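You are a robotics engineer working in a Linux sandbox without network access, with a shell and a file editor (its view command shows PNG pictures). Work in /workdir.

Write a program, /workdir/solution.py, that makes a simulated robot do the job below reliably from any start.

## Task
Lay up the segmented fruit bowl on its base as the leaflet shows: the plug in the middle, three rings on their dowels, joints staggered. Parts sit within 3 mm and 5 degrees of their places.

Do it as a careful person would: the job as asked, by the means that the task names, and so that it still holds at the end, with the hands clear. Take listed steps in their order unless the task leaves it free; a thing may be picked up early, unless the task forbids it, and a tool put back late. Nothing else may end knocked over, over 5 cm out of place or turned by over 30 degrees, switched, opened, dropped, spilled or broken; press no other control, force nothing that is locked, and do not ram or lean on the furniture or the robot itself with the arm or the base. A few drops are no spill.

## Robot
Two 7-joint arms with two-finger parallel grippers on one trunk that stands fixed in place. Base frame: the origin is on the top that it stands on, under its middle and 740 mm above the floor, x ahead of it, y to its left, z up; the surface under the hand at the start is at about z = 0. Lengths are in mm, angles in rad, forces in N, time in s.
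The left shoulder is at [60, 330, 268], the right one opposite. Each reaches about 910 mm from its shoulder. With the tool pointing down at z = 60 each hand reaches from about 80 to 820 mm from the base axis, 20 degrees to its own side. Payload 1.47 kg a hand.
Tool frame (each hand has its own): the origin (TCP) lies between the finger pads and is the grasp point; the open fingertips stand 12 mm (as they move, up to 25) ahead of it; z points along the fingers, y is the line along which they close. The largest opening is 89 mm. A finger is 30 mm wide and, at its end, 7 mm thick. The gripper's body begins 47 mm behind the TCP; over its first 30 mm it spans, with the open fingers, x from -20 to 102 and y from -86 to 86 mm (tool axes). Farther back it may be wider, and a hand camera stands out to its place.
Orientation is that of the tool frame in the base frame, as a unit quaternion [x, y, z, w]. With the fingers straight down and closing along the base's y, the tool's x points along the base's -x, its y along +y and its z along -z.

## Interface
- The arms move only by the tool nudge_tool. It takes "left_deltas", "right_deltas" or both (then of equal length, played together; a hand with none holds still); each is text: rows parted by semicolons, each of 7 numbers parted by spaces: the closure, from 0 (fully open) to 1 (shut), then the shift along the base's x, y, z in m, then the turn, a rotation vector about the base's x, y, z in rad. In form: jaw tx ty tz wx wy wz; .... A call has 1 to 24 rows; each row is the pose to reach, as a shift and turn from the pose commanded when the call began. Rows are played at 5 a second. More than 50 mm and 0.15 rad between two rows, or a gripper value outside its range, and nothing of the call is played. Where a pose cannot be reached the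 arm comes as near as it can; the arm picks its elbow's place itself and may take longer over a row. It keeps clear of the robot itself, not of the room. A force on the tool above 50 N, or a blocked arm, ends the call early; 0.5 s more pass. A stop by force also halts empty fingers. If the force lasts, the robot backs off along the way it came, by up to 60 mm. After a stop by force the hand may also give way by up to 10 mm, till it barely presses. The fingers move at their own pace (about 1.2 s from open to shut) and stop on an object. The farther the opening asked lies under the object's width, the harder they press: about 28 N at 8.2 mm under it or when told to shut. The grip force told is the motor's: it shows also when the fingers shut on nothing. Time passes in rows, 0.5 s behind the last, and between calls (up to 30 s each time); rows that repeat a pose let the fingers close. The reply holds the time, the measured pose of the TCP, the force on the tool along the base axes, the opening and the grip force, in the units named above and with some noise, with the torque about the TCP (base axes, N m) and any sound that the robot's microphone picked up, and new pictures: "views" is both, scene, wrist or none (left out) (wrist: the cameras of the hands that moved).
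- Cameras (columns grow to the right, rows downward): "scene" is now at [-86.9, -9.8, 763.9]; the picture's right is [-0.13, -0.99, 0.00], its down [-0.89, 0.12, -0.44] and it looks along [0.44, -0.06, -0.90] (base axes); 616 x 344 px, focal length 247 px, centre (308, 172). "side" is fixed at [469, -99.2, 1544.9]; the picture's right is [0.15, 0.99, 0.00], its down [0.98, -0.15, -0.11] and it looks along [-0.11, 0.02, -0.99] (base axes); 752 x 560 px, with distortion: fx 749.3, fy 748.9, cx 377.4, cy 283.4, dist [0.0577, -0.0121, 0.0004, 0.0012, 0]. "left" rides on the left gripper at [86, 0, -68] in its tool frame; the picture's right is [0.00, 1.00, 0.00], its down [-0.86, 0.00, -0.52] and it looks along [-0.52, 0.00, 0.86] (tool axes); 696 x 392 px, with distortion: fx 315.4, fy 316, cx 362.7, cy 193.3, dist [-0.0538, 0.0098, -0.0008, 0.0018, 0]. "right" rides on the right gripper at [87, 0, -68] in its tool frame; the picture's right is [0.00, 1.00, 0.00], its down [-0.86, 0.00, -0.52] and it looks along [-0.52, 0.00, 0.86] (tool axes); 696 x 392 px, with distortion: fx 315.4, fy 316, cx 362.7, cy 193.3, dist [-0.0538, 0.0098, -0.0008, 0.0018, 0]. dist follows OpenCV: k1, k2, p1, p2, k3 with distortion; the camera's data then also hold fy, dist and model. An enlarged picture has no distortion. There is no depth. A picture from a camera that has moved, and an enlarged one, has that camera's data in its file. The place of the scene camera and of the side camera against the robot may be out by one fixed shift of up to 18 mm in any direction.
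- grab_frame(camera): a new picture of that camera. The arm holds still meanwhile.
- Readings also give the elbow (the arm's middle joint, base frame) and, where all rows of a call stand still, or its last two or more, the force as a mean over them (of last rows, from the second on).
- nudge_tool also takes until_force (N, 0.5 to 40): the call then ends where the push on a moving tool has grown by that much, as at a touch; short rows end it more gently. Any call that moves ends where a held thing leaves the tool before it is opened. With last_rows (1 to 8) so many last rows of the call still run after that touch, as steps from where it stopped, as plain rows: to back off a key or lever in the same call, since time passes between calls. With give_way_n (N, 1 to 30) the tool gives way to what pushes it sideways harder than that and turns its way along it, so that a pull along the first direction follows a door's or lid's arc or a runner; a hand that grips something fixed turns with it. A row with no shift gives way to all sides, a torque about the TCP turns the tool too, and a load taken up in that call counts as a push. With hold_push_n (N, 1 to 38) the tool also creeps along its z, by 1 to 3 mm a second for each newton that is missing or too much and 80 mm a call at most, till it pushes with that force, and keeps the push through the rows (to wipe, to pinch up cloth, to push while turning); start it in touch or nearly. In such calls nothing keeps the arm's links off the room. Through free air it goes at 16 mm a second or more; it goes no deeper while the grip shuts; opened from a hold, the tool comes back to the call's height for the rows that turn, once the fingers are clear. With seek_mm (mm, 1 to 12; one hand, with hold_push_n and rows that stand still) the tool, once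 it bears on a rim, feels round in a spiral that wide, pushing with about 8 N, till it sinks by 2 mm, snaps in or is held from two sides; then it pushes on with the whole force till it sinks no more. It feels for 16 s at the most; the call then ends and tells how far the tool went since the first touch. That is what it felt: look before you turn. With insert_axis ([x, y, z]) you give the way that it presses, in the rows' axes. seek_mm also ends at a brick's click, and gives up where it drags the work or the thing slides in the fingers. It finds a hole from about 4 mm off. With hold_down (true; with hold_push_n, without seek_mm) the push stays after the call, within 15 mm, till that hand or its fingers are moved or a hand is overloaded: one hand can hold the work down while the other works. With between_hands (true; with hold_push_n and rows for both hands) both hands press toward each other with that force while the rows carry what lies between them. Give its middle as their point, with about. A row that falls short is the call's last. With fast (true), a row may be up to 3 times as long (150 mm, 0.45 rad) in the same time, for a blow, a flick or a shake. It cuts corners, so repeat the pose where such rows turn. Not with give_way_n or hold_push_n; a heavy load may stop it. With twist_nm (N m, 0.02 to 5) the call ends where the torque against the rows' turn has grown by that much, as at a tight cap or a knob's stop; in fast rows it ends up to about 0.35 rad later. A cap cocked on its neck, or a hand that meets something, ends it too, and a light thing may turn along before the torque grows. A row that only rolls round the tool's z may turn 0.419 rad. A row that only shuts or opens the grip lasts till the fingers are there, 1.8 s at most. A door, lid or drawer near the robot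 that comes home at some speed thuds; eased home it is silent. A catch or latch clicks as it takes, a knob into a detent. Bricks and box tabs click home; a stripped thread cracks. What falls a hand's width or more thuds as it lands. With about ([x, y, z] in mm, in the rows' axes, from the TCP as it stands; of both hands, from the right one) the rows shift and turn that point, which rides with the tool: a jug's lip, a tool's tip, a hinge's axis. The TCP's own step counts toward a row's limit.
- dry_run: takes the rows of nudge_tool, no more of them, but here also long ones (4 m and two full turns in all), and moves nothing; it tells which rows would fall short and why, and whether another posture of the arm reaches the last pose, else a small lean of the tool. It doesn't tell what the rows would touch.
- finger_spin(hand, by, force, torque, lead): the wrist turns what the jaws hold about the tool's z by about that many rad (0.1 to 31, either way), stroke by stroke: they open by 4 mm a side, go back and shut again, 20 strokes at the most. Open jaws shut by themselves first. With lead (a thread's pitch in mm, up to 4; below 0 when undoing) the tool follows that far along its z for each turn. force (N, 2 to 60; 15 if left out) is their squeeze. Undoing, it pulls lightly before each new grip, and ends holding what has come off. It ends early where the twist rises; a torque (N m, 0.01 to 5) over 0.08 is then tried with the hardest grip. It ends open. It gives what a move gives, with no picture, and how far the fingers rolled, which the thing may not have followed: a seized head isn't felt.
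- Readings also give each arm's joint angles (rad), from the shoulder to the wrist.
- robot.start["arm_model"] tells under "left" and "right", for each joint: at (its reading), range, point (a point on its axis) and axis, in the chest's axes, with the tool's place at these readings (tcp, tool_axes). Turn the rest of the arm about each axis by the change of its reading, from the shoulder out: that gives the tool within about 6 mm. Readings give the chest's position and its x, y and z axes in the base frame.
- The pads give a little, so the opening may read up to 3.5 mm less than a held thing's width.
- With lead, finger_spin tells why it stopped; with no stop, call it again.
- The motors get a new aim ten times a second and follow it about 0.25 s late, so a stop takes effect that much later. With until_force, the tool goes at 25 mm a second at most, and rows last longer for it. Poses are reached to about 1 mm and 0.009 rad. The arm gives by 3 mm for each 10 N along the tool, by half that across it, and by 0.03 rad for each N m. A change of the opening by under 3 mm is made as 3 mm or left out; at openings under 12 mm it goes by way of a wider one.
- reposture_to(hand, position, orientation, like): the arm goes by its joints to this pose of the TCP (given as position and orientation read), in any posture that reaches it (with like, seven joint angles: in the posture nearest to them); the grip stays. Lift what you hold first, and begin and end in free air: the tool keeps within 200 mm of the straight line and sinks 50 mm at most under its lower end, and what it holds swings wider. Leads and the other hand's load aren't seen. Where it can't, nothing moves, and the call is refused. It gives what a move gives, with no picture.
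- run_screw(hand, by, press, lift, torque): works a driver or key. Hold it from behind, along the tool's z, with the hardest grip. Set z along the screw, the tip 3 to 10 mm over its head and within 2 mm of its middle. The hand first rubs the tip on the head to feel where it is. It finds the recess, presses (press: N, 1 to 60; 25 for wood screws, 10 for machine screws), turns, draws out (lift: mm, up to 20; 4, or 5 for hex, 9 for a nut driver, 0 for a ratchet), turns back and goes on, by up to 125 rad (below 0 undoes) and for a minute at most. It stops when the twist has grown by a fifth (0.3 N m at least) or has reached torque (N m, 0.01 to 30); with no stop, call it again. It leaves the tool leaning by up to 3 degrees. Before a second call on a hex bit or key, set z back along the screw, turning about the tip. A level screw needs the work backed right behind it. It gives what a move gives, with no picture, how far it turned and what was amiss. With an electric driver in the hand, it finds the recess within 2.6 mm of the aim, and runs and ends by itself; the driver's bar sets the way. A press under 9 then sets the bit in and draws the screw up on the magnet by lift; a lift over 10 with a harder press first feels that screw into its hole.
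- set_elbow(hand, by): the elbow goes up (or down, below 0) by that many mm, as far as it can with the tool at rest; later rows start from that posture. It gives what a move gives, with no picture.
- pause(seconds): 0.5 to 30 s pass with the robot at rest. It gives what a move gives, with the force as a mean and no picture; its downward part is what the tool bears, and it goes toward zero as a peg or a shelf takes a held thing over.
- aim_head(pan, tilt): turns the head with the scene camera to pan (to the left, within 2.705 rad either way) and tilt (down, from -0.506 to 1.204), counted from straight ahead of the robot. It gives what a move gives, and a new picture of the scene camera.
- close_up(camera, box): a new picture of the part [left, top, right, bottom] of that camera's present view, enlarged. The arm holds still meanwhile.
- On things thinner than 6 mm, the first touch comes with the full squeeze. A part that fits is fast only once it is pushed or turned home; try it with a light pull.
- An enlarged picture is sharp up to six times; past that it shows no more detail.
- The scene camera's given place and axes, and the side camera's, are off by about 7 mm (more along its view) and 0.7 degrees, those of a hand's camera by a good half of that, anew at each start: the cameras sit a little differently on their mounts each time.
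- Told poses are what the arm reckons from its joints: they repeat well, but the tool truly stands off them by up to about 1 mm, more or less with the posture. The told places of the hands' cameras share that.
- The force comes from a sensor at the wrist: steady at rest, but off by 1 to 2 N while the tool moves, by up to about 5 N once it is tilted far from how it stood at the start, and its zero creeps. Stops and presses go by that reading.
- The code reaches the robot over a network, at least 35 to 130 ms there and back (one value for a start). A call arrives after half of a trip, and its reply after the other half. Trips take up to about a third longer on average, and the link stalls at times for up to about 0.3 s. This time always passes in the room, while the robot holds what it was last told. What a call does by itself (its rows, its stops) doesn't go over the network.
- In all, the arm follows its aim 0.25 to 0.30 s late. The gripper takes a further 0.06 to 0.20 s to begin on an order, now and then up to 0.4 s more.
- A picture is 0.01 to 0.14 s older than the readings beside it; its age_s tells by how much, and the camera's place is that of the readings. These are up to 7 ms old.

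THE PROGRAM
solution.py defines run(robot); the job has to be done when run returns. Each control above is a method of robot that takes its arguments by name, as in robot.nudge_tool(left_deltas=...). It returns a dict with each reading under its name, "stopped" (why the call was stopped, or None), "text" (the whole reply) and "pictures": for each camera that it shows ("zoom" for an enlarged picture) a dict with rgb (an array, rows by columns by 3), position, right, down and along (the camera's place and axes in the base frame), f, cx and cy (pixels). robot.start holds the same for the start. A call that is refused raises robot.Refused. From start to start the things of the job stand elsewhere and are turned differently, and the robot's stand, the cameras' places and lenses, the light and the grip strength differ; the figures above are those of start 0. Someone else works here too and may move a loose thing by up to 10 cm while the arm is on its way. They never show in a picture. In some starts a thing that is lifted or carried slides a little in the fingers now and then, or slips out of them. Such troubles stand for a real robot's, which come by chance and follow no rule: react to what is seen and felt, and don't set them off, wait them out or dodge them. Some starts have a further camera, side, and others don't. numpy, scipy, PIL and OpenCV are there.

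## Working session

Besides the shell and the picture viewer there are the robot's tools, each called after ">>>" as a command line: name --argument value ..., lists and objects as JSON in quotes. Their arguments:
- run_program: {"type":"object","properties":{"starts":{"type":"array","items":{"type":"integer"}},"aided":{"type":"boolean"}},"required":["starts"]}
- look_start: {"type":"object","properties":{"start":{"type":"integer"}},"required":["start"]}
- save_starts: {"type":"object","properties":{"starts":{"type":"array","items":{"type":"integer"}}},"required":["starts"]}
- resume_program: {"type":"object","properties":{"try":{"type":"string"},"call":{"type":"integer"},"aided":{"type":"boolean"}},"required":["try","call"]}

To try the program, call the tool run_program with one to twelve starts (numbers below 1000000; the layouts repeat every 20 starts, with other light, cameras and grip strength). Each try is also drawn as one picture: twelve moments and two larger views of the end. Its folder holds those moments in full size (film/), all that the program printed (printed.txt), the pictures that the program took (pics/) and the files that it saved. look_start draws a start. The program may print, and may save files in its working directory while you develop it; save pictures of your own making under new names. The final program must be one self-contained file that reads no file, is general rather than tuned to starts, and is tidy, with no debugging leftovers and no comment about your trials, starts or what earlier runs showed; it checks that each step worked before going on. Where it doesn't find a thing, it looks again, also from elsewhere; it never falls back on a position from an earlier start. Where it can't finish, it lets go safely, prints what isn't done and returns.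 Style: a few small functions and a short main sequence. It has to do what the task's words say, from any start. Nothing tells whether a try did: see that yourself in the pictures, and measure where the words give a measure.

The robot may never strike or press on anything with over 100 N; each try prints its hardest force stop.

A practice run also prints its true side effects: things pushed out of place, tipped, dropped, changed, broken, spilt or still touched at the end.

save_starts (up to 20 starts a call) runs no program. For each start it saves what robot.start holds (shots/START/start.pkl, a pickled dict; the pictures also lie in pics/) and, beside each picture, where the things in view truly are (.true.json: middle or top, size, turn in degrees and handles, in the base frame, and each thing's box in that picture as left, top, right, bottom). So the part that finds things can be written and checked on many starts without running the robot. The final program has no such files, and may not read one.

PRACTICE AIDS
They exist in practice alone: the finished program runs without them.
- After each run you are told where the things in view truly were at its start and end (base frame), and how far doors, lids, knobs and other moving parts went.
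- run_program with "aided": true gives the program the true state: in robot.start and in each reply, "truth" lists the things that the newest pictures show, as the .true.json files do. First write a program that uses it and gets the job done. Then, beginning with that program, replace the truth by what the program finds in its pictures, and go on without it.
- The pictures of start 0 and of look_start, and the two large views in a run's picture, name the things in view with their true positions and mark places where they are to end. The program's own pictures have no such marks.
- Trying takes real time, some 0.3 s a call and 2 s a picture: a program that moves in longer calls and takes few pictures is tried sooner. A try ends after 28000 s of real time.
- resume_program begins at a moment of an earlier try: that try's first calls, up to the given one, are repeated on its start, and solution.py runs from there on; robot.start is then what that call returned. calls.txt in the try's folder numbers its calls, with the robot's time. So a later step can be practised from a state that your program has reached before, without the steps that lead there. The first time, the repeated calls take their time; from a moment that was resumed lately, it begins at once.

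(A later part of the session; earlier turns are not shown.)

```bash
cd /workdir && cat work/p2_vision.py; cat work/p5_debug.py
```

```text
# ---------------------------------------------------------------- seeing

CELL = 3.0
PLAN_X, PLAN_Y = np.arange(-120, 900, CELL), np.arange(-1000, 1000, CELL)
# log(red / green) and log(green / blue) of each material, less those of the mat
TINTS = np.array([(0, 0), (0.39, 0.27), (0.40, 0.04), (0.66, 0.36), (0.15, -0.14)])
# how far a fit may move a thing along and about its own x, y and z
LYING = (10, 10, 0.01, 0.01, 0.01, 10)
STANDING = (10, 10, 0.01, 0.01, 0.01, 0.01)
FREE = (10, 10, 10, 5, 5, 10)
HELD = (0.5, 0.2, 0.3, 0.1, 0.3, 0.3)
SLIPPED = (6, 1, 6, 0.3, 6, 3)
STEADY = (2, 2, 0.5, 0.15, 0.15, 1)
Fit = namedtuple("Fit", "pose support count")


class View:
    """A picture with its camera; trim corrects where the camera was told to be."""

    def __init__(self, picture, trim=np.eye(4), fingers=None):
        self.picture, self.fingers = picture, [fingers] if fingers else []
        self.rgb = cv2.GaussianBlur(picture["rgb"].astype(np.float32), (0, 0), 0.7)
        self.told = pose(*picture["position"])
        axes = np.array([picture["right"], picture["down"], picture["along"]]).T
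        self.told[:3, :3] = Rotation.from_matrix(axes).as_matrix()
        self.pose = self.told @ trim
        self.eye = self.pose[:3, 3]

    def project(self, points):
        """Pixel coordinates; far outside the picture for what the lens cannot see."""
        picture = self.picture
        k1, k2, p1, p2, _ = picture.get("dist", np.zeros(5))
        x, y, z = np.moveaxis((points - self.eye) @ self.pose[:3, :3], -1, 0)
        x, y = x / np.maximum(z, 1e-3), y / np.maximum(z, 1e-3)
        square = np.minimum(x * x + y * y, 3)
        gain = 1 + k1 * square + k2 * square ** 2
        column = (x * gain + 2 * p1 * x * y + p2 * (square + 2 * x * x)) * picture["f"]
        row = (y * gain + p1 * (square + 2 * y * y) + 2 * p2 * x * y) * picture.get("fy", picture["f"])
        pixels = np.stack([column + picture["cx"] - 0.5, row + picture["cy"] - 0.5], -1)
        return np.where(square[..., None] < 3, pixels, -1000.0)

    def sample(self, pixels):
        return cv2.remap(self.rgb, pixels.astype(np.float32), None, cv2.INTER_LINEAR,
                         borderMode=cv2.BORDER_REPLICATE)

    def shows(self, points, blockers):
        """Which points lie in the picture with nothing in front of them."""
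        pixels = self.project(points)
        seen = ((pixels > 3) & (pixels < np.array(self.rgb.shape[1::-1]) - 4)).all(-1)
        rays = self.eye - points[seen]
        steps = np.r_[2:12:2, 12:40:3.5, 40:130:6]
        samples = points[seen, None] + steps[:, None] * (rays / norm(rays, axis=1, keepdims=True))[:, None]
        gaps = np.min([blocker.distance(samples) for blocker in blockers + self.fingers], 0)
        seen[seen] = (gaps > np.minimum(0.15 * steps - 0.4, 1.5)).all(1)
        return seen

    def materials(self):
        """Each pixel's material, told by its tint against the mat, the least red thing in view."""
        logs = np.log(cv2.GaussianBlur(self.rgb, (0, 0), 0.8) + 2)
        tint, light = logs[..., :2] - logs[..., 1:], logs[..., 1]
        usable = (light > 3.2) & (light < 5.3)
        mat = usable & (tint[..., 0] <= np.percentile(tint[usable, 0], 6) + 0.06)
        misses = norm((tint - np.median(tint[mat], 0))[:, :, None] - TINTS, axis=-1)
        light = light - np.median(light[mat])
        labels = misses.argmin(-1).astype(np.uint8)
        labels[(misses.min(-1) > 0.2) | (light < -1.7) | ((labels == PAPER) & (light < 0.1))] = UNKNOWN
        return labels

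    def material(self, points):
        pixels = self.project(points).astype(np.float32).reshape(-1, points.shape[-2], 2)
        return cv2.remap(self.materials, pixels, None, cv2.INTER_NEAREST, borderValue=UNKNOWN).reshape(points.shape[:-1])

    def shares(self, part, blockers):
        """The shares of a part's top that show as its wood, and as mat."""
        face = part.layer()
        labels = np.where(self.shows(face, blockers), self.material(face), UNKNOWN)
        return np.mean(labels == part.kind.wood), np.mean(labels == MAT)

    def cast(self, points, height):
        """Where the rays through these points meet a level plane."""
        rays = points - self.eye
        return (self.eye + rays * ((height - self.eye[2]) / np.minimum(rays[..., 2:], -20)))[..., :2]

    def plan(self, height, blockers=()):
        """The materials on a level plane, as a grid over PLAN_X and PLAN_Y."""
        points = np.stack(np.broadcast_arrays(PLAN_X[:, None], PLAN_Y, height), -1)
        labels = self.material(points)
        labels[norm(points[..., :2] - self.eye[:2], axis=-1) > 1.9 * (self.eye[2] - height)] = UNKNOWN
        for blocker in blockers:
            cells = ((self.cast(blocker.hull(), height)[:, ::-1] - (PLAN_Y[0], PLAN_X[0])) / CELL).astype(np.int32)
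            cv2.fillConvexPoly(labels, cv2.convexHull(cells), UNKNOWN)
        return labels

    def match(self, points, tangents, reach):
        """For each model edge point: the picture's edge across it within reach mm, if any."""
        start = self.project(points)
        along = self.project(points + 0.1 * tangents) - start
        along /= norm(along, axis=1, keepdims=True) + 1e-9
        across = along[:, ::-1] * (-1, 1)
        span = max(2.5, reach * self.picture["f"] / np.median(norm(points - self.eye, axis=1)))
        steps = np.arange(-round(2 * span) - 1, round(2 * span) + 2) / 2
        grid = start[:, None] + steps[:, None] * across[:, None]
        colours = np.mean([self.sample(grid + shift * along[:, None]) for shift in (-1.2, 0, 1.2)], 0)
        slope = 2 * norm(np.gradient(colours, axis=1), axis=2) / np.sqrt(colours.mean(2) + 10)
        before, here, after = slope[:, :-2], slope[:, 1:-1], slope[:, 2:]
        peaks = np.where((here >= before) & (here >= after) & (here > 0.3), here, 0)
        best = np.arange(len(start)), (np.sqrt(peaks) * np.exp(-(steps[1:-1] / span) ** 2)).argmax(1)
        bend = np.minimum(before[best] - 2 * here[best] + after[best], -1e-6)
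        shift = steps[1:-1][best[1]] + 0.5 * np.clip((before[best] - after[best]) / (2 * bend), -1, 1)
        return start + shift[:, None] * across, across, peaks[best] > 0, span


def fit(view, things, freedom, blockers=(), reaches=(8, 6, 4, 2.5, 1.5, 1), frame=None):
    """Move things, as one body, till their edges lie on the picture's. Gives the first one's pose."""
    frame = things[0].pose @ pose(*things[0].pivot) if frame is None else frame
    points, tangents = map(np.vstack, zip(*(thing.edges(view.eye) for thing in things)))
    seen = view.shows(points, [*things, *blockers])
    if seen.sum() < 25:
        return Fit(things[0].pose, 0.0, 0)
    points, tangents = moved(inv(frame), points[seen]), tangents[seen]
    state, prior = np.zeros(6), np.diag(2.0 / np.square(freedom))

    def placed(vector):
        return moved(frame @ twist(vector), points)

    for reach in reaches:
        targets, across, found, span = view.match(placed(state), tangents, reach)
        for _ in range(3):
            miss, *nudged = [((view.project(placed(state + step)) - targets) * across).sum(1)
                             for step in np.vstack([np.zeros(6), 0.01 * np.eye(6)])]
            slopes = (np.array(nudged) - miss) / 0.01
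            weighted = slopes * found / (1 + (4 * miss / span) ** 2)
            state -= np.linalg.solve(weighted @ slopes.T + prior, weighted @ miss + prior @ state)
    support = np.mean(found & (abs(miss) < 0.9))
    return Fit(frame @ twist(state) @ inv(frame) @ things[0].pose, support, len(points))


def plan_offsets(points, yaws):
    """Offsets into a flattened plan of these points, turned by each of the yaws."""
    cells = np.round([moved(pose(yaw=yaw), points)[:, :2] / CELL for yaw in yaws]).astype(int)
    return cells[..., 0] * len(PLAN_Y) + cells[..., 1]


def plan_means(values, cells, offsets):
    return np.array([values.take(cells[:, None] + row, mode="clip").mean(1) for row in offsets]).T


def plan_point(cell):
    return PLAN_X[cell // len(PLAN_Y)], PLAN_Y[cell % len(PLAN_Y)]


@functools.cache
def stencil(name):
    """Yaws, and for each the plan offsets of a thing's body and of a band round it."""
    thing = Thing(name, np.eye(4))
    steps = np.arange(-126, 127, {"plug": 3, "base": 12}.get(name, 7))
    points = lattice(steps, steps, (0,))
    gap = thing.distance(points + [thing.pivot[0], 0, thing.kind.height - 9.9])
    yaws = np.arange(0, 360, 6) if thing.kind.inner else np.zeros(1)
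    return yaws, plan_offsets(points[gap < -1], yaws), plan_offsets(points[(gap > 9) & (gap < 18)], yaws)


def spot(labels, name):
    """Rough poses at which such a thing, lying flat on the mat, would explain a plan."""
    wood, mat = labels == KINDS[name].wood, labels == MAT
    near = ndimage.maximum_filter(ndimage.minimum_filter(wood, 3), 11)
    near &= ndimage.maximum_filter(mat, 61 if name == "base" else 25)
    if KINDS[name].inner:
        near[::2] = near[:, ::2] = False
    cells = np.flatnonzero(near)
    yaws, body, band = stencil(name)
    evidence = wood.astype(np.float32) - mat
    inside, around = plan_means(evidence, cells, body), -plan_means(evidence, cells, band)
    scores = np.where((inside > 0.4) & (around > 0.25), 0.6 * inside + 0.4 * around, 0)
    while scores.size and scores.max() > 0.45:
        cell, turn = np.unravel_index(scores.argmax(), scores.shape)
        where = pose(*plan_point(cells[cell]), 0, yaws[turn]) @ pose(-Thing(name, None).pivot[0])
        yield Thing(name, where)
        scores[norm(np.transpose(plan_point(cells)) - plan_point(cells[cell]), axis=1) < 45] = 0


def find_base(view, freedom=LYING):
    """The bare base in this view, or None."""
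    for base in spot(view.plan(KINDS["base"].height - 7), "base"):
        dowels = np.array(base.dowels) + [0, 0, DOWEL_HEIGHT / 2]
        for freedom_now in (STANDING, freedom):
            turns = [base.pose @ pose(yaw=yaw) for yaw in range(-45, 45, 2)]
            shade = view.sample(view.project(np.array([moved(turn, dowels) for turn in turns]))).sum((1, 2))
            base.pose = turns[shade.argmin()]
            base.pose, support, count = fit(view, [base], freedom_now)
        if support > 0.55 and count > 120:
            return base
    return None


def slid(part, angle):
    """A copy of the part, slid along its own arc."""
    return Thing(part.name, part.pose @ pose(yaw=angle))


def refit(view, part, blockers, reaches):
    """Correct a loose part's pose by the view. Gives the share of its edges that are seen there."""
    if not part.flat:
        twins = [part, Thing(part.name, part.pose @ OVERTURN)] if part.dowels else [part]
        part.pose = max((fit(view, [twin], FREE, blockers, reaches) for twin in twins),
                        key=lambda seen: seen.count * (seen.support - 0.5)).pose
        lowest, ray = part.hull()[:, 2].min(), part.middle - view.eye
        if lowest < 5:
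            part.pose = shifted(part.pose, -lowest * ray / ray[2])
    freedom = STANDING if part.flat and not part.kind.inner else LYING
    part.pose, support, _ = fit(view, [part], freedom, blockers, reaches, pose(*part.middle))
    return support


def borne_out(view, guesses, blockers):
    """Those guesses that fit the view, up to the first that fits well; each with how far to trust it."""
    for part in guesses:
        if view.shares(part, blockers)[1] > 0.3:
            continue
        refit(view, part, blockers, (8, 6, 4))
        support = refit(view, part, blockers, (3, 2, 1.5, 1))
        wood, mat = view.shares(part, blockers)
        part.trust = support + wood - 3 * mat - norm(part.middle - view.eye) / 500 - (0 if part.flat else 0.15)
        if support > (0.6 if part.flat else 0.72) and wood > 0.45 and mat < 0.06:
            yield part
            if support > 0.85:
                return


def distinct(guesses):
    """Of guesses that overlap, the most trusted."""
    parts = []
    for part in sorted(guesses, key=lambda part: -part.trust):
        if not any(part.overlaps(other) for other in parts):
            parts.append(part)
    return parts


def find_parts(view, blockers, known):
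    """The parts that lie flat on the mat in this view, or still lie as they were known to."""
    labels = view.plan(10, blockers)
    groups = [[Thing(part.name, part.pose)] for part in known]
    groups += [[slid(rough, angle) for angle in ((0, -5, 5) if rough.kind.inner else (0,))]
               for name in ORDER for rough in spot(labels, name)]
    return distinct(part for group in groups for part in borne_out(view, group, blockers))


@functools.cache
def tumbles(name):
    """Poses over the origin in which a fallen part may rest, either face up: leaning or on its side."""
    poses, pitches = [], (3, 90) if name == "plug" else (3, -20, 20, 43, 90, -90)
    for yaw, slope, pitch in itertools.product(range(0, 360, 15), (0, -15, 15), pitches):
        part = Thing(name, pose(yaw=yaw, roll=slope) @ pose(pitch=pitch))
        poses.append(shifted(part.pose, -np.r_[part.middle[:2], part.hull()[:, 2].min()]))
    return np.array(poses)


def find_tumbled(view, name, blockers):
    """Parts of this kind that lie any other way, from patches of their wood that nothing else explains."""
    wood = ndimage.binary_opening(view.plan(15, blockers) == KINDS[name].wood, iterations=2)
    patches, count = ndimage.label(wood)
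    solid = np.vstack([Thing(name, np.eye(4)).layer(depth) for depth in (2, 10, 18)])
    bodies, found = swept(tumbles(name), solid), []
    for index in range(1, count + 1):
        patch = np.transpose(plan_point(np.flatnonzero(patches == index)))
        if not (1500 if KINDS[name].inner else 450) < len(patch) * CELL ** 2 < 12000:
            continue
        middle, patch = np.r_[patch.mean(0), 0], patch[::len(patch) // 120 + 1]
        shadows = view.cast(bodies + middle, 15)
        shifts = middle[:2] - shadows.mean(1)
        misses = [sum(cdist(shadow + shift, patch).min(axis).mean() for axis in (0, 1))
                  for shadow, shift in zip(shadows, shifts)]
        guesses = [Thing(name, shifted(tumbles(name)[best], middle + np.r_[shifts[best], 0]))
                   for best in np.argsort(misses)[:8]]
        found += borne_out(view, guesses, blockers)
    return distinct(found)


def find_leaflet(view, base):
    """The leaflet behind the base, by the paper inside its rim and the mat outside; or None."""
    slope = np.array([LEAFLET_RUN, 0, LEAFLET_HEIGHT]) / np.hypot(LEAFLET_RUN, LEAFLET_HEIGHT)
    front = lattice((0,), np.linspace(-195, 195, 20), (0,))

    def sides(inset):
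        return [rise * slope + (0, side * (LEAFLET_WIDTH / 2 - inset), 0)
                for rise in range(10, 110, 10) for side in (-1, 1)]

    rims = np.vstack([front + 5 * slope, sides(5)]), np.vstack([front - (5, 0, 0), sides(-5)])
    places = base.pose[:3, 3] + lattice(range(120, 250, 5), range(-240, 240, 5), (0,))
    best, found = 0.9, None
    for yaw in np.arange(-12, 12.1, 1.5):
        inside, outside = (view.material(places[:, None] + moved(pose(yaw=yaw), rim)) for rim in rims)
        scores = ((inside == PAPER) * 1.0 - (inside == MAT) + (outside == MAT) - (outside == PAPER)).mean(1)
        if scores.max() > best:
            best, found = scores.max(), Leaflet(pose(*places[scores.argmax()], yaw), LEAFLET_WIDTH + 8)
    return found


def calibrate(sightings):
    """From views of the base, each with its pose as seen there: the camera's trim, and the base."""
    marks = np.vstack([polar(KINDS["base"].outer, np.arange(0, 360, 30), KINDS["base"].height),
                       np.array(sightings[0][1].dowels) + (0, 0, DOWEL_HEIGHT)])
    first = numbers(sightings[0][1].pose)[[0, 1, 3]]
    seen = []
    for view, base in sightings:
        quarters = round((first[2] - numbers(base.pose)[3]) / 90)
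        seen.append((view, view.project(moved(base.pose @ pose(yaw=90 * quarters), marks))))

    def misses(state):
        where = pose(*state[6:8], 0, state[8])
        return np.concatenate([
            (view.project(moved(view.pose @ inv(view.told @ twist(state)) @ where, marks)) - pixels).ravel()
            for view, pixels in seen] + [state[:6] * (0.1, 0.1, 0.1, 1, 1, 1)])

    solved = least_squares(misses, np.r_[np.zeros(6), first], loss="cauchy")
    return twist(solved.x), pose(*solved.x[6:8], 0, solved.x[8]), np.percentile(abs(solved.fun), 90)


def fit_held(view, part, pads, blockers):
    """Fit a part that is held between the pads, where it may have slid or tipped."""
    best = fit(view, [part], HELD, blockers, (1.2, 1, 0.8), pads)
    for down, along, tip in itertools.product((0, 5), (0, -5, 5), (0, -8, 8)):
        if best.support > 0.72:
            break
        guess = Thing(part.name, pads @ pose(along, 0, -down, 0, tip) @ inv(pads) @ part.pose)
        guess.pose = fit(view, [guess], SLIPPED, blockers, (5, 4, 2.5), pads).pose
        other = fit(view, [guess], SLIPPED, blockers, (1.5, 1, 0.8), pads)
        if other.support > best.support + 0.05:
            best = other
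    return best


# ---- development hooks (not part of the final program)
import time as _time, pickle as _pickle
np.set_printoptions(precision=1, suppress=True, linewidth=200)
_S = dict(n=0, t=0, views=[], t0=_time.time())
def _log(*a): print('[%4.0f|%4.0f]' % (_S['t'], _time.time() - _S['t0']), *a)
_read = Arm.read
def read(self, reply):
    _S['t'] = reply['time_s']; _S['f'] = np.array(reply[self.side + '_ft_force'])
    _S['text'] = reply['text']
    try: ok = _read(self, reply)
    except Setback: _log('   LOST', numbers(self.pose), self.opening, 'after %.1f s' % (_S['t'] - _S.get('lift', [0])[0]), _S.get('lift')); raise
    if reply['stopped'] and 'as much as was asked' not in reply['stopped']: _log('   stop', self.side, str(reply['stopped']).replace('the force on the tool changed by as much as was asked','touch').split(';')[0][:110], numbers(self.pose), _S['f'])
    elif 'fell short' in reply['text'] or 'fall short' in reply['text']: _log('   short', reply['text'][:200])
    if 'heard' in reply['text'] or 'sound' in reply['text'].lower():
        _log('   sound', [l for l in reply['text'].split('\n') if 'heard' in l or 'sound' in l.lower()][:1])
    return ok
Arm.read = read
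_look = Arm.look
def look(self):
    v = _look(self); _S['n'] += 1; v.n = _S['n']
    _S['views'].append(dict(n=v.n, picture={**v.picture, 'rgb': cv2.imencode('.png', v.picture['rgb'])[1]}, trim=self.trim, hand=self.pose, opening=self.opening, side=self.side,
                            base=_S['shop'].base.pose, laid=[(p.name, p.pose) for p in _S['shop'].laid],
                            held=self.load and (self.load.name, inv(self.load.pose)), leaflet=_S['shop'].leaflet.pose))
    return v
Arm.look = look
_allows = Arm.allows
def allows(self, goal):
    ok = _allows(self, goal)
    if not ok: _log('   dry run refuses', self.side, numbers(goal))
    return ok
Arm.allows = allows
_reposture = Arm.reposture
def reposture(self, goal, joints):
    n = len(_S.get('moves', [])); j = self.joints; _reposture(self, goal, joints)
    if len(_S.get('moves', [])) > n: _log('   REFUSED', self.side, numbers(goal), (j * 10).round(), (joints * 10).round(), 'then off by %.0f' % norm(offset(self.pose, goal)))
    elif abs(joints - self.joints).max() > 0.4: _log('   joints differ', self.side, (joints * 10).round(), (self.joints * 10).round())
Arm.reposture = reposture
_seated = seated
def seated(shop, view, seat):
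    r = _seated(shop, view, seat)
    if not r or _S['sup'] < 0.7: _log('   seated?', view.n, r, '%.2f' % _S['sup'])
    return r
_between = between_fingers
def between_fingers(shop, arm, part):
    m = part.middle; r = _between(shop, arm, part)
    if not r or _S['sup'] < 0.65 or norm(part.middle - m) > 1.5: _log('   between', _S['n'], r, '%.2f' % _S['sup'], part.middle - m)
    return r
_take = take
def take(shop, arm, *a):
    _take(shop, arm, *a); _S['lift'] = (_S['t'], arm.pose[:3, 3])
_init = Shop.__init__
def init(self, robot): _S['shop'] = self; _init(self, robot)
Shop.__init__ = init
_note = Shop.note
def note(self, view, thorough=False):
    was = self.missing(); _note(self, view, thorough)
    odd = [(p.name, p.middle.round(), round(np.degrees(np.arccos(min(1, p.pose[2, 2]))))) for p in self.loose if not p.flat]
    if self.laid and (was != self.missing() or len(odd) != _S.get('odd', 0)): _log(' note', getattr(view, 'n', ''), len(self.loose), 'missing', self.missing(), odd)
    _S['odd'] = len(odd)
Shop.note = note
_calibrate = calibrate
def calibrate(s):
    r = _calibrate(s); _log('calib', len(s), offset(np.eye(4), r[0]).round(2).tolist(), numbers(r[1])[[0, 1, 3]], 'err %.2f' % r[2]); return r
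_bearings = get_bearings
def get_bearings(shop):
    _bearings(shop); _log('bearings: views', _S['n'], 'leaflet', numbers(shop.leaflet.pose)[[0, 1, 3]], 'missing', shop.missing(),
                          ' '.join(f'{p.name[0]}{p.middle[:2].round().astype(int).tolist()}' for p in shop.loose) if VERBOSE else len(shop.loose))
_choose = choose
def choose(shop, parts, places, square):
    t = _time.time(); r = _choose(shop, parts, places, square)
    if r:
        a, g, _ = r
        _S['n_lay'] = _S.get('n_lay', 0) + 1
        _log('LAY' if square else 'FETCH', g.part.name, g.part.middle[:2].round(), a.side, 'phi %.0f lean %.0f w %.0f open %d pull %.0f cost %.1f' % (
            bearing(g.grip.pose[:3, 3]), np.degrees(np.arccos(min(1, g.grip.pose[2, 2]))), g.grip.width, g.opening, norm(g.pull), g.cost), '%.1fs' % (_time.time() - t))
    else: _log('no choice', [(p.name, p.middle[:2].round()) for p in parts], square, '%.1fs' % (_time.time() - t))
    return r
_fit = fit
def fit(view, things, freedom, *a, **k):
    r = _fit(view, things, freedom, *a, **k); _S['sup'] = r.support
    if VERBOSE and freedom is STEADY and r.support < 0.65:
        f = things[0].pose @ pose(*things[0].pivot)
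        _log('   fit', getattr(view, 'n', ''), things[0].name, numbers(inv(f) @ r.pose @ pose(*things[0].pivot)), '%.2f' % r.support, r.count)
    return r
_fit_held = fit_held
def fit_held(view, part, pads, blockers):
    r = _fit_held(view, part, pads, blockers); d = numbers(inv(pads) @ r.pose @ inv(part.pose) @ pads)
    if abs(d).max() > 2.5 or r.support < 0.68: _log('   held', view.n, part.name, d, '%.2f' % r.support, r.count)
    return r
_follow = Arm.follow
def follow(self, poses, **k):
    j, p = self.joints, self.pose
    r = _follow(self, poses, **k)
    _S.setdefault('moves', []).append((self.side, j, p, poses, self.joints, self.pose, r))
    if not r and not k: _log('   joints', (j * 10).round(), (self.joints * 10).round(), 'elbow', self.chain(self.joints)[1][3])
    return r
Arm.follow = follow
_insert = insert
def insert(shop, arm, seat):
    r = _insert(shop, arm, seat)
    m = pose(*seat.pivot)
    if r is None or r > 1.2: _log('  insert', r and round(r, 1), seat.middle.round(), numbers(inv(seat.pose @ m) @ arm.pose @ inv(arm.load.pose) @ m), _S['f'], 'w', arm.opening)
    return r
_press_home = press_home
def press_home(arm, seat):
    r = _press_home(arm, seat); _log('  pressed %.1f' % r); return r
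_meeting = meeting_courses
def meeting_courses(shop, giver, taker):
    t = _time.time(); r = _meeting(shop, giver, taker)
    _log('MEET', giver.side, numbers(r[1][-1][0]), 'grip', numbers(r[0].pose), '%.1fs' % (_time.time() - t)); return r
_run = run
def run(robot):
    try: _run(robot)
    finally:
        _log('end: laid', len(_S['shop'].laid), 'pictures', _S['n'], [l for l in _S['text'].split('\n') if 'hardest' in l])
        print(' ' * 2600 * PAD)
        _log('end: laid', len(_S['shop'].laid), 'picks', _S.get('n_lay'), [l for l in _S['text'].split('\n') if 'hardest' in l])
        if SAVE: _pickle.dump(_S['views'], open('views.pkl', 'wb')); _pickle.dump((robot.start, _S['moves']), open('moves.pkl', 'wb'))
VERBOSE, SAVE, PAD = True, True, 1
```

```bash
cd /workdir && ls; ls -d */ | head -50; ls tries 2>/dev/null | tail -30; cat work/rep.py; cat work/h.py; cat work/mock.py | head -120
```

```text
pics
runs
shots
solution.py
start0
work
work_bak1
pics/
runs/
shots/
start0/
work/
work_bak1/
# summary of runs: python3 rep.py 017 [maxlines]
import glob,sys,re
for d in sorted(glob.glob(f'/workdir/runs/{sys.argv[1]}*')):
    L=[l.rstrip() for l in open(d+'/printed.txt') if l.strip()]
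    out=[]
    for l in L:
        if re.search(r'LAY.*cost [0-4]\.|calib 4.*err 0|no choice.*True|end: laid \d+ pictures|bearings.*missing \[\]|seated\? \d+ True|fit \d+ plug',l):continue
        m=re.search(r'pressed (-?[\d.]+)',l)
        if m and -1.5<float(m[1])<1.2:continue
        if re.search(r'insert \d',l):continue
        l=re.sub(r'\|\s*\d+\]',']',l);l=re.sub(r' +',' ',l)
        if not out or out[-1]!=l:out.append(l[:170])
    n=int(sys.argv[2]) if len(sys.argv)>2 else 14
    print('==',d.split('/')[-1]);print('\n'.join(out if len(out)<=n else out[:n-3]+['...']+out[-3:]))

import pickle as _pk
np.set_printoptions(precision=1, suppress=True, linewidth=200)
def restore(robot, run, n):
    start,_=_pk.load(open(f'/workdir/runs/{run}/moves.pkl','rb'))
    robot.start.setdefault('arm_model',start['arm_model'])
    shop=Shop(robot);D=_pk.load(open(f'/workdir/runs/{run}/views.pkl','rb'));d=D[n-1]
    shop.base.pose=d['base'];shop.laid=[Thing(*x) for x in d['laid']];shop.leaflet=Leaflet(d['leaflet'],428)
    for arm in shop.arms:arm.trim=[e for e in D if e['side']==arm.side][-1]['trim'];arm.jaw=float(np.clip(1-arm.opening/FULL_OPENING,0,1))
    return shop,D
# kinematic mock: planner and task logic with perfect sight
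exec(''.join(open(f'/workdir/work/{f}.py').read() for f in('p1_shapes','p2_vision','p3_motion','p4_task','common')))
np.set_printoptions(precision=0,suppress=True,linewidth=200)
class Refused(Exception):pass
class Mock:
    Refused=Refused
    def __init__(s,start):
        s.start=start;s.a={n:Arm(s,n) for n in('left','right')};s.t=0;s.w={n:88.9 for n in s.a};s.width=0;s.dev=s.sink=0
    def reply(s):
        o={'stopped':None,'text':''}
        for n,a in s.a.items():
            P=a.chain(a.joints)[0]@FLIP;o.update({n+'_position':P[:3,3],n+'_orientation':Rotation.from_matrix(P[:3,:3]).as_quat(),n+'_joint angles':a.joints,n+'_grip_width':s.w[n]})
        return o
    def ik(s,a,j,g):
        for _ in range(30):
            h,p,ax=a.chain(j);m=offset(h,g)*(1,1,1,3.5,3.5,3.5)
            if norm(m)<.1:break
            J=np.hstack([np.cross(ax,h[:3,3]-p),200*ax]);j=j+J@np.linalg.solve(J.T@J+20*np.eye(6),m*min(1,40/norm(m)))
        return j
    def nudge_tool(s,views=None,**k):
        n='left' if 'left_deltas' in k else 'right';a=s.a[n];P=a.chain(a.joints)[0];last=np.zeros(6)
        for r in k[n+'_deltas'].split(';'):
            r=np.array(r.split(),float);d=np.r_[r[1:4]*1000,np.degrees(r[4:])]
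            assert norm((d-last)[:3])<50 and norm((d-last)[3:])<8.59,(d,last);last=d
            g=shifted(twist(d)@shifted(P,-P[:3,3]),P[:3,3]);a.joints=s.ik(a,a.joints,g);s.t+=.2
        s.t+=.6;s.w[n]=max(88.9*(1-r[0]),s.width if r[0]==1 else 0);return s.reply()
    def dry_run(s,**k):return {'text':''}
    def reposture_to(s,hand,position,orientation,like):
        a=s.a[hand];like=np.array(like);H=a.chain(np.linspace(a.joints,like,15))[0][:,:3,3];u=H[-1]-H[0];t=np.clip((H-H[0])@u/(u@u+1e-9),0,1)
        s.dev=max(s.dev,norm(H-H[0]-t[:,None]*u,axis=1).max());s.sink=max(s.sink,min(H[0,2],H[-1,2])-H[:,2].min())
        s.t+=.8+abs(like-a.joints).max()/.9;a.joints=like;return s.reply()
Arm.look=lambda s:None
Shop.note=lambda s,v,**k:None
def look_closely(shop,arm,part):return part
def seated(*a):return True
def between_fingers(*a):return True
def sight(shop,arm,seat):return seat
def insert(shop,arm,seat):
    arm.move(seat.pose@arm.load.pose);return 0
_take=take
def take(shop,arm,g,legs):
    shop.robot.width=g.grip.width
    if not g.grip.square or g.cost>2:LOG.append('%s %s%s %s phi%.0f lean%.0f w%.0f o%d p%.0f c%.1f'%('lay' if g.grip.square else 'FETCH',g.part.name,g.part.middle[:2],arm.side[0],bearing(g.grip.pose[:3,3]),numbers(g.grip.pose)[4],g.grip.width,g.opening,norm(g.pull),g.cost))
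    _take(shop,arm,g,legs)
def get_bearings(shop):
    shop.base.pose=pose(*BASE);shop.leaflet=Leaflet(shop.base.pose@pose(160),672);bad=0
    for arm in shop.arms:
        for turn,dist in ((60,330),(140,230),(220,220),(300,330)):
            try:shop.view(arm,shop.base.pose[:3,3]+(0,0,50),180+arm.sign*(turn-180),dist)
            except Setback as e:LOG.append(f'calib {arm.side} {turn} {e}')
    try:shop.view(arm,shop.base.pose[:3,3]+(70,0,0),305,440)
    except Setback as e:LOG.append(f'leaf {e}')
    shop.leaflet=LEAF;shop.loose=list(PARTS)
if __name__=='__main__':
  for s in map(int,sys.argv[1:]):
    LOG=[];t0=time.time();PARTS,LEAF=truth(s);LEAF.width+=8;BASE=BASES[s]
    r=Mock(pickle.load(open(f'/workdir/shots/{s}/start.pkl','rb')));run(r)
    print(s,'cpu %.0f robot %.0f dev %.0f sink %.0f'%(time.time()-t0,r.t,r.dev,r.sink),'; '.join(LOG),flush=True)
```

```bash
cd /workdir && ls runs | tail -20; grep -v '^ *$' runs/022_start32/printed.txt | cut -c1-190 | tail -32; echo; grep -v '^ *$' runs/022_start21/printed.txt | cut -c1-190 | tail -40
```

```text
017_start4
017_start5
017_start8
017_start9
018_start0
019_start5
020_start5
021_start5
022_start20
022_start21
022_start25
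022_start26
022_start32
022_start33
022_start34
022_start35
022_start36
022_start37
022_start38
022_start39
[ 501| 592] no choice [('large', array([ 185., -317.]))] False 0.9s
[ 501| 592] no choice [('medium', array([ 83., 188.]))] True 0.3s
[ 501| 594] FETCH medium [ 83. 188.] right phi 13 lean 45 w 38 open 52 pull 0 cost 4.5 1.6s
[ 518| 609]    between 74 True 0.55 [-0.3  0.2 -0. ]
[ 522| 613]    LOST [100.8 191.2  66.2   5.   45.1   0.1] 8.1 after 40.7 s (481.7, array([416.8,  -5.9,  72.9]))
a medium part slipped out of the right hand
[ 530| 623]  note 75 5 missing [] []
[ 534| 627] no choice [('large', array([ 185., -317.]))] False 1.1s
[ 534| 627] no choice [('medium', array([ 86., 198.]))] True 0.2s
[ 534| 630] FETCH medium [ 86. 198.] left phi -22 lean 30 w 8 open 22 pull 0 cost 10.0 3.3s
[ 563| 661]    LOST [296.4 258.8 150.1  90.7  30.3  -0.2] 0.0 after 8.1 s (554.5, array([ 54.9, 197.6,  96.8]))
a medium part slipped out of the left hand
[ 566| 667]  note 78 5 missing [] []
[ 569| 670] no choice [('large', array([ 185., -317.]))] False 0.8s
[ 569| 672] LAY medium [263. 276.] right phi -12 lean 0 w 38 open 52 pull 0 cost 1.0 1.5s
[ 613| 742] no choice [('large', array([ 185., -317.]))] False 1.1s
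[ 613| 743] LAY large [466. 222.] left phi 0 lean 0 w 33 open 47 pull 0 cost 0.0 0.9s
[ 637| 769]    held 87 large [ 0.3 -0.5 -6.3  0.3 -0.2 -0.2] 0.96 148
[ 649| 796] no choice [('large', array([ 185., -317.]))] False 1.0s
[ 649| 796] LAY large [229.  82.] right phi 0 lean 0 w 33 open 47 pull 0 cost 0.0 0.6s
[ 663| 809]    between 92 False 0.38 [0. 0. 0.]
a large part was not gripped
[ 671| 817] no choice [('large', array([ 185., -317.]))] False 0.9s
[ 671| 818] LAY large [231.  82.] right phi 0 lean 0 w 33 open 47 pull 0 cost 0.0 0.8s
[ 705| 863] no choice [('large', array([ 185., -317.]))] False 0.8s
[ 705| 864] LAY large [ 308. -509.] right phi 0 lean 0 w 33 open 47 pull 0 cost 0.0 0.4s
[ 737| 913] no choice [('large', array([ 185., -317.]))] False 0.7s
[ 737| 913] no choice [('large', array([ 185., -317.]))] True 0.1s
[ 737| 913] no choice [('large', array([ 185., -317.]))] False 0.8s
Not done: no large part was found within reach. Parts still to be laid: 0 plug, 0 small, 0 medium, 1 large.
[ 737| 913] end: laid 12 pictures 105 []
[ 737| 913] end: laid 12 picks 20 []

[  17|  16] calib 4 [2.55, -1.24, -6.38, -0.4, 0.22, 0.02] [ 350.5 -192.3    0.2] err 0.30
[  37|  37] calib 4 [5.06, -0.78, 12.08, 0.41, -0.22, 0.05] [ 349.7 -193.    -0.2] err 0.31
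[  82| 156] bearings: views 15 leaflet [ 514.7 -253.     4.5] missing [] p[249, -18] m[425, -564] s[357, -388] s[269, -481] m[162, -165] l[202, -381] s[104, 28] l[197, -690] l[579, 168] m[45
[  85| 159] LAY plug [249. -18.] left phi 0 lean 0 w 30 open 44 pull 0 cost 0.0 0.9s
[ 113| 189]   insert 4.5 [ 350. -193.   57.] [-0.1 -0.8  3.9 -0.1 -0.2  0.1] [-0.2  0.5  0.9] w 30.0
[ 130| 201]   pressed 0.8
[ 132| 205] LAY small [403. 214.] left phi 0 lean 0 w 38 open 52 pull 0 cost 0.0 0.7s
[ 158| 233]    fit 25 base [ 0.2 -0.1 -0.2  0.4  0.1  0.2] 0.65 308
[ 168| 244] LAY small [ 357. -388.] right phi 0 lean 0 w 38 open 52 pull 0 cost 0.0 0.7s
[ 174| 249]  note 28 10 missing ['large'] []
[ 192| 267]    fit 31 base [ 0.5  0.4 -0.1  0.  -0.   0. ] 0.61 371
[ 195| 273]    fit 32 base [ 0.4  0.2 -0.2  0.  -0.  -0. ] 0.56 319
[ 202| 280] LAY small [ 270. -480.] right phi 0 lean 0 w 38 open 52 pull 0 cost 0.0 0.5s
[ 209| 286]  note 34 9 missing ['medium'] []
[ 224| 302]    held 36 small [-1.7 -0.6 -6.1  2.6 -0.6  0.1] 0.74 187
[ 230| 309]   insert 10.0 [ 349. -256.   62.] [-0.3  0.5  9.4  0.5 -0.2 -0.1] [-0.7 -0.5 -0.2] w 37.2
[ 240| 317]   pressed -0.2
[ 242| 320] LAY small [102.  27.] left phi 18 lean 15 w 38 open 52 pull 15 cost 5.3 0.2s
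[ 280| 362] LAY medium [ 162. -163.] left phi 0 lean 0 w 38 open 52 pull 0 cost 0.0 0.6s
[ 315| 407] LAY medium [455.  15.] left phi 0 lean 0 w 38 open 52 pull 0 cost 0.0 0.5s
[ 352| 447] LAY medium [305. 203.] left phi 0 lean 0 w 38 open 52 pull 0 cost 0.0 0.2s
[ 386| 492] no choice [] True 0.0s
Not done: no medium part was found within reach. Parts still to be laid: 0 plug, 0 small, 1 medium, 4 large.
[ 386| 492] end: laid 8 pictures 63 []
[ 386| 492] end: laid 8 picks 8 []
```

```bash
cd /workdir && grep -v '^ *$' runs/022_start32/printed.txt | cut -c1-230 | head -48; ls runs/022_start32; python3 work/rep.py 022_start3[4-9] 16; python3 work/rep.py 022_start26 16
```

```text
[  14|  18] calib 4 [-2.52, -0.2, 4.45, 0.13, 0.18, 0.02] [ 299.3 -142.9   -0.1] err 0.22
[  30|  35] calib 4 [1.44, 4.53, 4.95, -0.13, 0.34, 0.03] [ 299.6 -143.6   -0.1] err 0.34
[  73| 143] bearings: views 13 leaflet [ 464.6 -248.6   -1.5] missing [] m[475, -596] m[310, -335] l[184, -317] s[394, -352] p[202, -131] l[307, -508] s[174, -488] s[26, -146] l[465, 223] m[397, -28] s[283, 240] l[229, 82] m[82, 1
[  78| 148] FETCH large [ 184. -317.] right phi 13 lean 45 w 33 open 47 pull 0 cost 7.9 1.0s
[  87| 155]    dry run refuses right [ 184.8 -296.2   31.5  -70.2   45.    -0. ]
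the robot is in its own way
[  93| 159] no choice [('large', array([ 185., -318.]))] False 0.8s
[  93| 159] LAY plug [ 202. -131.] left phi 0 lean 0 w 30 open 44 pull 0 cost 1.1 0.3s
a plug part is not where it was
[ 116| 181] no choice [('large', array([ 184., -313.]))] False 2.0s
[ 116| 181] LAY plug [ 203. -132.] left phi 0 lean 0 w 30 open 44 pull 0 cost 1.6 0.4s
[ 127| 191]    between 18 False 0.00 [0. 0. 0.]
a plug part was not gripped
[ 133| 197] no choice [('large', array([ 184., -315.]))] False 0.8s
[ 133| 198] LAY plug [ 203. -130.] left phi 0 lean 0 w 30 open 44 pull 0 cost 2.0 0.3s
[ 144| 207]    between 21 False 0.00 [0. 0. 0.]
a plug part was not gripped
[ 150| 214] no choice [('large', array([ 184., -317.]))] False 1.1s
[ 150| 214] LAY plug [ 202. -131.] left phi 0 lean 0 w 30 open 44 pull 0 cost 1.9 0.3s
a plug part is not where it was
[ 171| 234] no choice [('large', array([ 185., -314.]))] False 1.3s
[ 171| 234] LAY plug [ 202. -132.] left phi 0 lean 0 w 30 open 44 pull 0 cost 1.2 0.4s
[ 196| 260]   insert 4.7 [ 300. -144.   56.] [ 0.9  0.3  4.4 -0.2  0.   0.2] [-0.2 -0.5  0.6] w 29.6
[ 216| 275]   pressed 1.0
[ 216| 276]    fit 30 plug [ 0.6 -1.1  0.2 -0.  -0.   0. ] 0.56 63
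[ 216| 276]    seated? 30 True 0.56
[ 218| 279] no choice [('large', array([ 186., -315.]))] False 1.1s
[ 218| 279] LAY small [ 394. -349.] right phi 0 lean 0 w 38 open 52 pull 0 cost 0.0 0.7s
[ 242| 304]    fit 34 base [ 0.8 -0.3  0.   0.  -0.1 -0.1] 0.62 304
[ 246| 310]    fit 35 base [ 0.8 -0.4  0.   0.  -0.1 -0.1] 0.58 278
[ 252| 317] no choice [('large', array([ 186., -315.]))] False 0.9s
[ 252| 317] LAY small [283. 240.] left phi 0 lean 0 w 38 open 52 pull 0 cost 0.0 0.5s
[ 281| 351]   insert 9.5 [ 237. -144.   62.] [-0.  -0.9  9.8  0.1 -0.1 -0.1] [-0.2  0.3 -0.3] w 37.6
[ 291| 359]   pressed -0.1
[ 294| 364] no choice [('large', array([ 186., -315.]))] False 1.2s
[ 294| 364] LAY small [  26. -144.] left phi -12 lean 0 w 38 open 52 pull 0 cost 1.0 0.4s
[ 333| 404] no choice [('large', array([ 185., -316.]))] False 1.2s
[ 333| 405] LAY small [ 176. -487.] right phi 6 lean 15 w 38 open 52 pull 0 cost 1.5 0.5s
[ 370| 444] no choice [('large', array([ 185., -316.]))] False 1.3s
[ 370| 445] LAY medium [ 311. -334.] right phi 0 lean 0 w 38 open 52 pull 0 cost 0.0 1.1s
[ 402| 483] no choice [('large', array([ 185., -317.]))] False 1.9s
[ 402| 484] LAY medium [ 475. -596.] right phi 5 lean 15 w 38 open 52 pull 0 cost 1.5 0.8s
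[ 418| 497]    between 62 True 0.60 [ 0.3  0.4 -0. ]
[ 434| 513]    REFUSED right [ 362.8 -273.1  164.5 -129.9   -5.6  -35.5] [ 17.   6. -24.  22.   5.  12.  -3.] [ 14.  -2. -14.  23.   2.  14.  -9.] then off by 0
[ 438| 518]    REFUSED right [ 247.9 -204.1  340.   -45.4   15.2    0.1] [ 18.   1. -19.  23.   3.  15. -11.] [ 12. -10.  -5.  24.  -1.  16. -15.] then off by 0
[ 442| 523]    held 63 medium [ 2.7 -0.3 -0.9 -0.4  2.2  0.7] 0.85 158
[ 460| 543] no choice [('large', array([ 185., -317.]))] False 1.3s
[ 460| 544] LAY medium [397. -28.] right phi 0 lean 0 w 38 open 52 pull 30 cost 2.0 0.6s
calls.txt
film
film.png
moves.pkl
pics
printed.txt
solution.py
views.pkl
== 022_start34
[ 84] FETCH medium [332. -8.] right phi -23 lean 0 w 8 open 22 pull 0 cost 7.0 1.4s
[ 98] between 15 True 0.64 [-0. 0.1 -0. ]
[ 117] FETCH plug [215. 314.] left phi 40 lean 30 w 30 open 44 pull 0 cost 3.0 3.4s
a plug part is not where it was
[ 136] FETCH plug [217. 314.] left phi 60 lean 30 w 30 open 44 pull 0 cost 3.0 1.5s
a plug part is not where it was
[ 154] FETCH plug [217. 315.] left phi -80 lean 30 w 30 open 44 pull 0 cost 3.0 1.6s
a plug part is not where it was
[ 174] FETCH plug [216. 314.] left phi -60 lean 30 w 30 open 44 pull 0 cost 3.0 1.8s
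a plug part is not where it was
[ 193] FETCH plug [216. 314.] left phi 0 lean 15 w 30 open 44 pull 0 cost 3.9 2.2s
[ 312] fit 36 base [ 0.3 -0.3 -0.2 0.2 -0. -0.1] 0.57 297
[ 447] between 57 True 0.65 [ 0.3 0.1 -0. ]
[ 493] joints differ right [ 7. 0. 3. 23. -0. 9. 18.] [11. 0. -1. 23. 0. 9. 18.]
[ 518] between 69 True 0.61 [ 0.5 -0.1 -0. ]
[ 728] end: laid 13 picks 19 []
== 022_start35
[ 76] FETCH plug [264. 370.] left phi 40 lean 15 w 30 open 44 pull 0 cost 1.5 4.7s
a plug part is not where it was
[ 95] FETCH plug [263. 370.] left phi -20 lean 15 w 30 open 44 pull 0 cost 1.5 2.1s
[ 136] joints differ left [ 0. 0. -3. 23. 0. 9. 28.] [-5. 0. 2. 23. -0. 9. 28.]
[ 176] pressed -1.6
[ 295] FETCH small [ 204. -261.] right phi 30 lean 15 w 38 open 52 pull 0 cost 3.5 1.5s
[ 412] between 57 True 0.54 [ 0.6 -0.3 -0. ]
[ 456] between 63 True 0.59 [ 0.5 0.4 -0. ]
[ 650] end: laid 13 picks 16 []
== 022_start36
[ 237] FETCH small [138. 216.] left phi -23 lean 30 w 38 open 52 pull 0 cost 4.0 1.6s
[ 330] held 44 medium [-1.2 -0.7 -7.8 2.2 -0.1 -0.1] 0.92 197
[ 352] between 49 True 0.61 [-0.2 0.3 -0. ]
[ 387] between 55 True 0.63 [ 0.1 -0.4 -0. ]
[ 425] between 61 True 0.56 [-0.2 -0.2 -0. ]
[ 483] joints differ left [ 2. -0. 3. 22. -0. 9. -11.] [ 14. -0. -8. 22. -0. 9. -10.]
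[ 483] held 68 large [ 0. -1.4 -6.4 0.3 -0.5 0.1] 0.97 152
[ 514] LOST [453.2 284.6 175.9 130.1 -0.2 -0.7] 0.0 after 2.9 s (511.0, array([481.7, 540.5, 73.2]))
a large part slipped out of the left hand
[ 516] note 74 3 missing [] []
[ 628] end: laid 13 picks 15 []
== 022_start37
[ 77] FETCH medium [ 460. -126.] right phi 5 lean 15 w 38 open 52 pull 15 cost 2.5 1.3s
[ 115] FETCH large [346. -51.] right phi 0 lean 0 w 33 open 47 pull 15 cost 2.5 2.1s
[ 198] held 22 plug [ 0.2 -0. 0.1 0.2 -3.9 0. ] 0.97 71
[ 213] pressed -1.8
[ 245] fit 28 base [-0.6 0. -0.5 0.5 0.1 0.2] 0.59 300
[ 273] fit 33 base [-0.3 -0.1 -0.5 0.7 0.1 -0. ] 0.65 358
[ 354] joints differ right [-9. 0. 3. 17. -0. 14. 0.] [-3. 0. -2. 17. 0. 14. -0.]
[ 372] held 50 medium [-1.5 -0.8 -6.1 1.4 -0.1 -0.3] 0.81 196
[ 398] between 55 True 0.64 [ 0.5 0.5 -0. ]
[ 410] held 56 medium [-1. 0.3 -4.2 1. -0.1 0. ] 0.85 195
[ 434] between 61 True 0.59 [ 0.1 -0.2 -0. ]
[ 438] LOST [ 497. -528.4 73.1 -82.8 -0.2 0.5] 22.4 after 35.6 s (402.4, array([222.8, 89.1, 72.2]))
a medium part slipped out of the right hand
...
[ 706] FETCH large [ 81. -513.] right phi 4 lean 15 w 33 open 47 pull 0 cost 1.5 0.8s
[ 764] held 107 large [-1.1 0.3 -6.4 1.3 1.9 0.1] 0.94 163
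[ 776] end: laid 13 picks 19 []
== 022_start38
[ 82] insert None [351. 108. 56.] [-1. -0.8 6.5 -0.1 -0. -0.2] [-0.4 -0.1 0.9] w 30.0
[ 142] fit 23 base [-1. -0.8 -0.1 0.1 -0. 0.1] 0.59 296
[ 237] FETCH small [ 208. -246.] left phi 24 lean 0 w 38 open 52 pull 0 cost 2.0 1.8s
[ 339] held 47 medium [-1.6 0.3 -4.3 1.8 0.2 -0.1] 0.73 199
[ 397] between 58 True 0.58 [ 0.5 0. -0. ]
[ 408] joints differ right [ 7. 0. 3. 22. -0. 9. 18.] [12. 0. -1. 22. 0. 9. 18.]
[ 534] between 82 True 0.60 [-0.5 0.3 -0. ]
[ 603] end: laid 13 picks 14 []
== 022_start39
[ 108] seated? 16 False 0.54
[ 226] FETCH small [ 127. -206.] left phi 35 lean 30 w 38 open 52 pull 0 cost 5.0 0.9s
[ 532] held 84 large [ 0.6 -0.1 2.7 0.1 1.2 0.1] 0.85 142
[ 574] end: laid 13 picks 14 []
== 022_start26
a plug part is not where it was
[ 174] pressed -1.6
[ 286] fit 38 base [-1. 0.5 -0.4 -0.1 -0.1 -0. ] 0.63 369
[ 324] fit 44 base [-1.1 0.3 -1. -0.1 0. -0.1] 0.61 420
[ 388] insert None [295. 162. 82.] [ 0.4 -0.6 10.2 0.5 0.7 1.8] [-0.3 -0.5 -0.8] w 37.6
[ 506] held 77 large [-0.2 -0.2 2.9 0.4 1.8 -0.3] 0.98 146
[ 580] held 89 large [ 0.1 -0.2 2.7 0.5 -0.1 -0.1] 0.92 146
[ 612] insert None [442. 106. 102.] [ 1.1 -1.3 11.2 0.1 0.3 -0.1] [-0.2 0.5 0.6] w 33.1
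[ 626] end: laid 13 picks 16 []
```

```bash
cd /workdir && cat work/pv.py; cat work/ov.py; cat work/common.py; grep -n 'plug' runs/022_start34/printed.txt | cut -c1-150 | head; cat runs/022_start34/calls.txt | grep -n grab_frame | head -30 | tail -16
```

```text
# plain views: python3 work/pv.py run cols n...
exec(open('work/ov.py').read().split("if __name__")[0])
D=load(sys.argv[1]);ims=[mk(D[int(n)])[0].picture['rgb'][...,::-1].copy() for n in sys.argv[3:]]
grid(ims,int(sys.argv[2]))
# overlay: python3 work/ov.py rundir n1 n2 ...   (crop x2 about the grip)
exec(open('work/p1_shapes.py').read()+open('work/p2_vision.py').read());exec(open('work/common.py').read())
def load(run):return {d['n']:d for d in pickle.load(open(glob.glob(f'runs/{run}*/views.pkl')[0],'rb'))}
def mk(d):
    if d['picture']['rgb'].ndim<3:d['picture']['rgb']=cv2.imdecode(d['picture']['rgb'],1)
    v=View(d['picture'],d['trim'],Fingers(d['hand'],d['opening']))
    bowl=[Thing('base',d['base'])]+[Thing(*x) for x in d['laid']]
    held=[Thing(d['held'][0],d['hand']@d['held'][1])] if d['held'] else []
    return v,bowl,held
def show(v,groups,box=(130,90,600,392),k=2):
    im=cv2.resize(v.picture['rgb'][box[1]:box[3],box[0]:box[2],::-1],None,fx=k,fy=k,interpolation=cv2.INTER_CUBIC)
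    al=[t for g,_ in groups for t in g]
    for g,c in groups:
        for t in g:
            p,_=t.edges(v.eye);p=p[v.shows(p,al)]
            for q in ((v.project(p)-box[:2]+0.5)*k-0.5).round().astype(int):
                if 0<=q[0]<im.shape[1] and 0<=q[1]<im.shape[0]: im[q[1]:q[1]+2,q[0]:q[0]+2]=c
    return im
def grid(ims,cols=2):
    while len(ims)%cols:ims.append(0*ims[0])
    cv2.imwrite('work/a.png',np.vstack([np.hstack(ims[i:i+cols]) for i in range(0,len(ims),cols)]))
if __name__=='__main__':
    D=load(sys.argv[1]);ims=[]
    for n in sys.argv[2:]:
        v,bowl,held=mk(D[abs(int(n))]);ims.append(show(v,[(bowl,(255,80,0)),(held,(0,255,0))] if int(n)>0 else []))
    grid(ims)
import pickle,json,time,sys,glob
BASES={s:(350,107) for s in range(20)}
BASES.update({0:(350,-93),3:(350,-93),1:(350,-193),17:(350,-193),4:(300,56.5),9:(350,7),12:(300,-142.6)})
def truth(s):
    th={}
    for f in glob.glob(f'/workdir/shots/{s}/pics/*.true.json'):
        for t in json.load(open(f))['things']: th[(t['name'],tuple(t['centre']))]=t
    out=[];leaf=None
    for t in th.values():
        k=t['name'].split()[0];k={'yew':'plug'}.get(k,k)
        if k=='bowl':leaf=Leaflet(pose(*t['centre'][:2],0,t['yaw']+90)@pose(-92))
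        if k not in KINDS:continue
        K=KINDS[k];out.append(Thing(k,pose(*t['centre'][:2],0,t['yaw'])@pose(-(K.outer+K.inner*.7071)/2 if K.inner else 0)))
    return out,leaf
COL={'plug':(0,120,255),'small':(80,200,255),'medium':(30,60,110),'large':(150,200,220),'base':(100,160,200)}
def px(p,k=0.34): 
    p=np.atleast_2d(p);return np.c_[(800-p[:,1])*k,(800-p[:,0])*k].astype(np.int32)
def outline(t):
    K=t.kind
    a=np.linspace(-45,45,12) if K.inner else np.linspace(0,360,30)
    o=np.vstack([polar(K.outer,a),polar(K.inner,a[::-1])]) if K.inner else polar(K.outer,a)
    return moved(t.pose,o)
def draw(things,leaf,title='',k=0.34):
    im=np.full((int(900*k),int(1600*k),3),(70,100,60),np.uint8)
    for t in things: cv2.fillPoly(im,[px(outline(t),k)],COL[t.name])
    if leaf is not None: cv2.fillConvexPoly(im,cv2.convexHull(px(leaf.hull(),k)),(230,230,230))
    for c,r in (((0,0),48),((60,330),63),((60,-330),63)): cv2.circle(im,tuple(map(int,px(np.array(c),k)[0])),int(r*k),(255,255,255),-1)
    for c in ((60,330),(60,-330)):
        for r in (200,725):cv2.circle(im,tuple(map(int,px(np.array(c),k)[0])),int(r*k),(120,140,120),1)
    cv2.putText(im,title,(3,18),0,0.6,(255,255,255),1)
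    return im
6:[ 117| 190] no choice [('plug', array([215., 314.]))] True 1.3s
7:[ 117| 193] FETCH plug [215. 314.] left phi 40 lean 30 w 30 open 44 pull 0 cost 3.0 3.4s
8:a plug part is not where it was
9:[ 136| 210] no choice [('plug', array([217., 314.]))] True 0.4s
10:[ 136| 211] FETCH plug [217. 314.] left phi 60 lean 30 w 30 open 44 pull 0 cost 3.0 1.5s
11:a plug part is not where it was
12:[ 154| 227] no choice [('plug', array([217., 315.]))] True 0.4s
13:[ 154| 228] FETCH plug [217. 315.] left phi -80 lean 30 w 30 open 44 pull 0 cost 3.0 1.6s
14:a plug part is not where it was
15:[ 174| 245] no choice [('plug', array([216., 314.]))] True 0.5s
48:48 98.6 s grab_frame
62:62 126.4 s grab_frame
65:65 132.0 s grab_frame
70:70 144.6 s grab_frame
73:73 150.1 s grab_frame
79:79 163.7 s grab_frame
82:82 169.8 s grab_frame
87:87 183.2 s grab_frame
90:90 189.0 s grab_frame
97:97 203.3 s grab_frame
101:101 208.4 s grab_frame
119:119 238.5 s grab_frame
123:123 243.7 s grab_frame
129:129 255.8 s grab_frame
131:131 258.5 s grab_frame
134:134 262.5 s grab_frame
```

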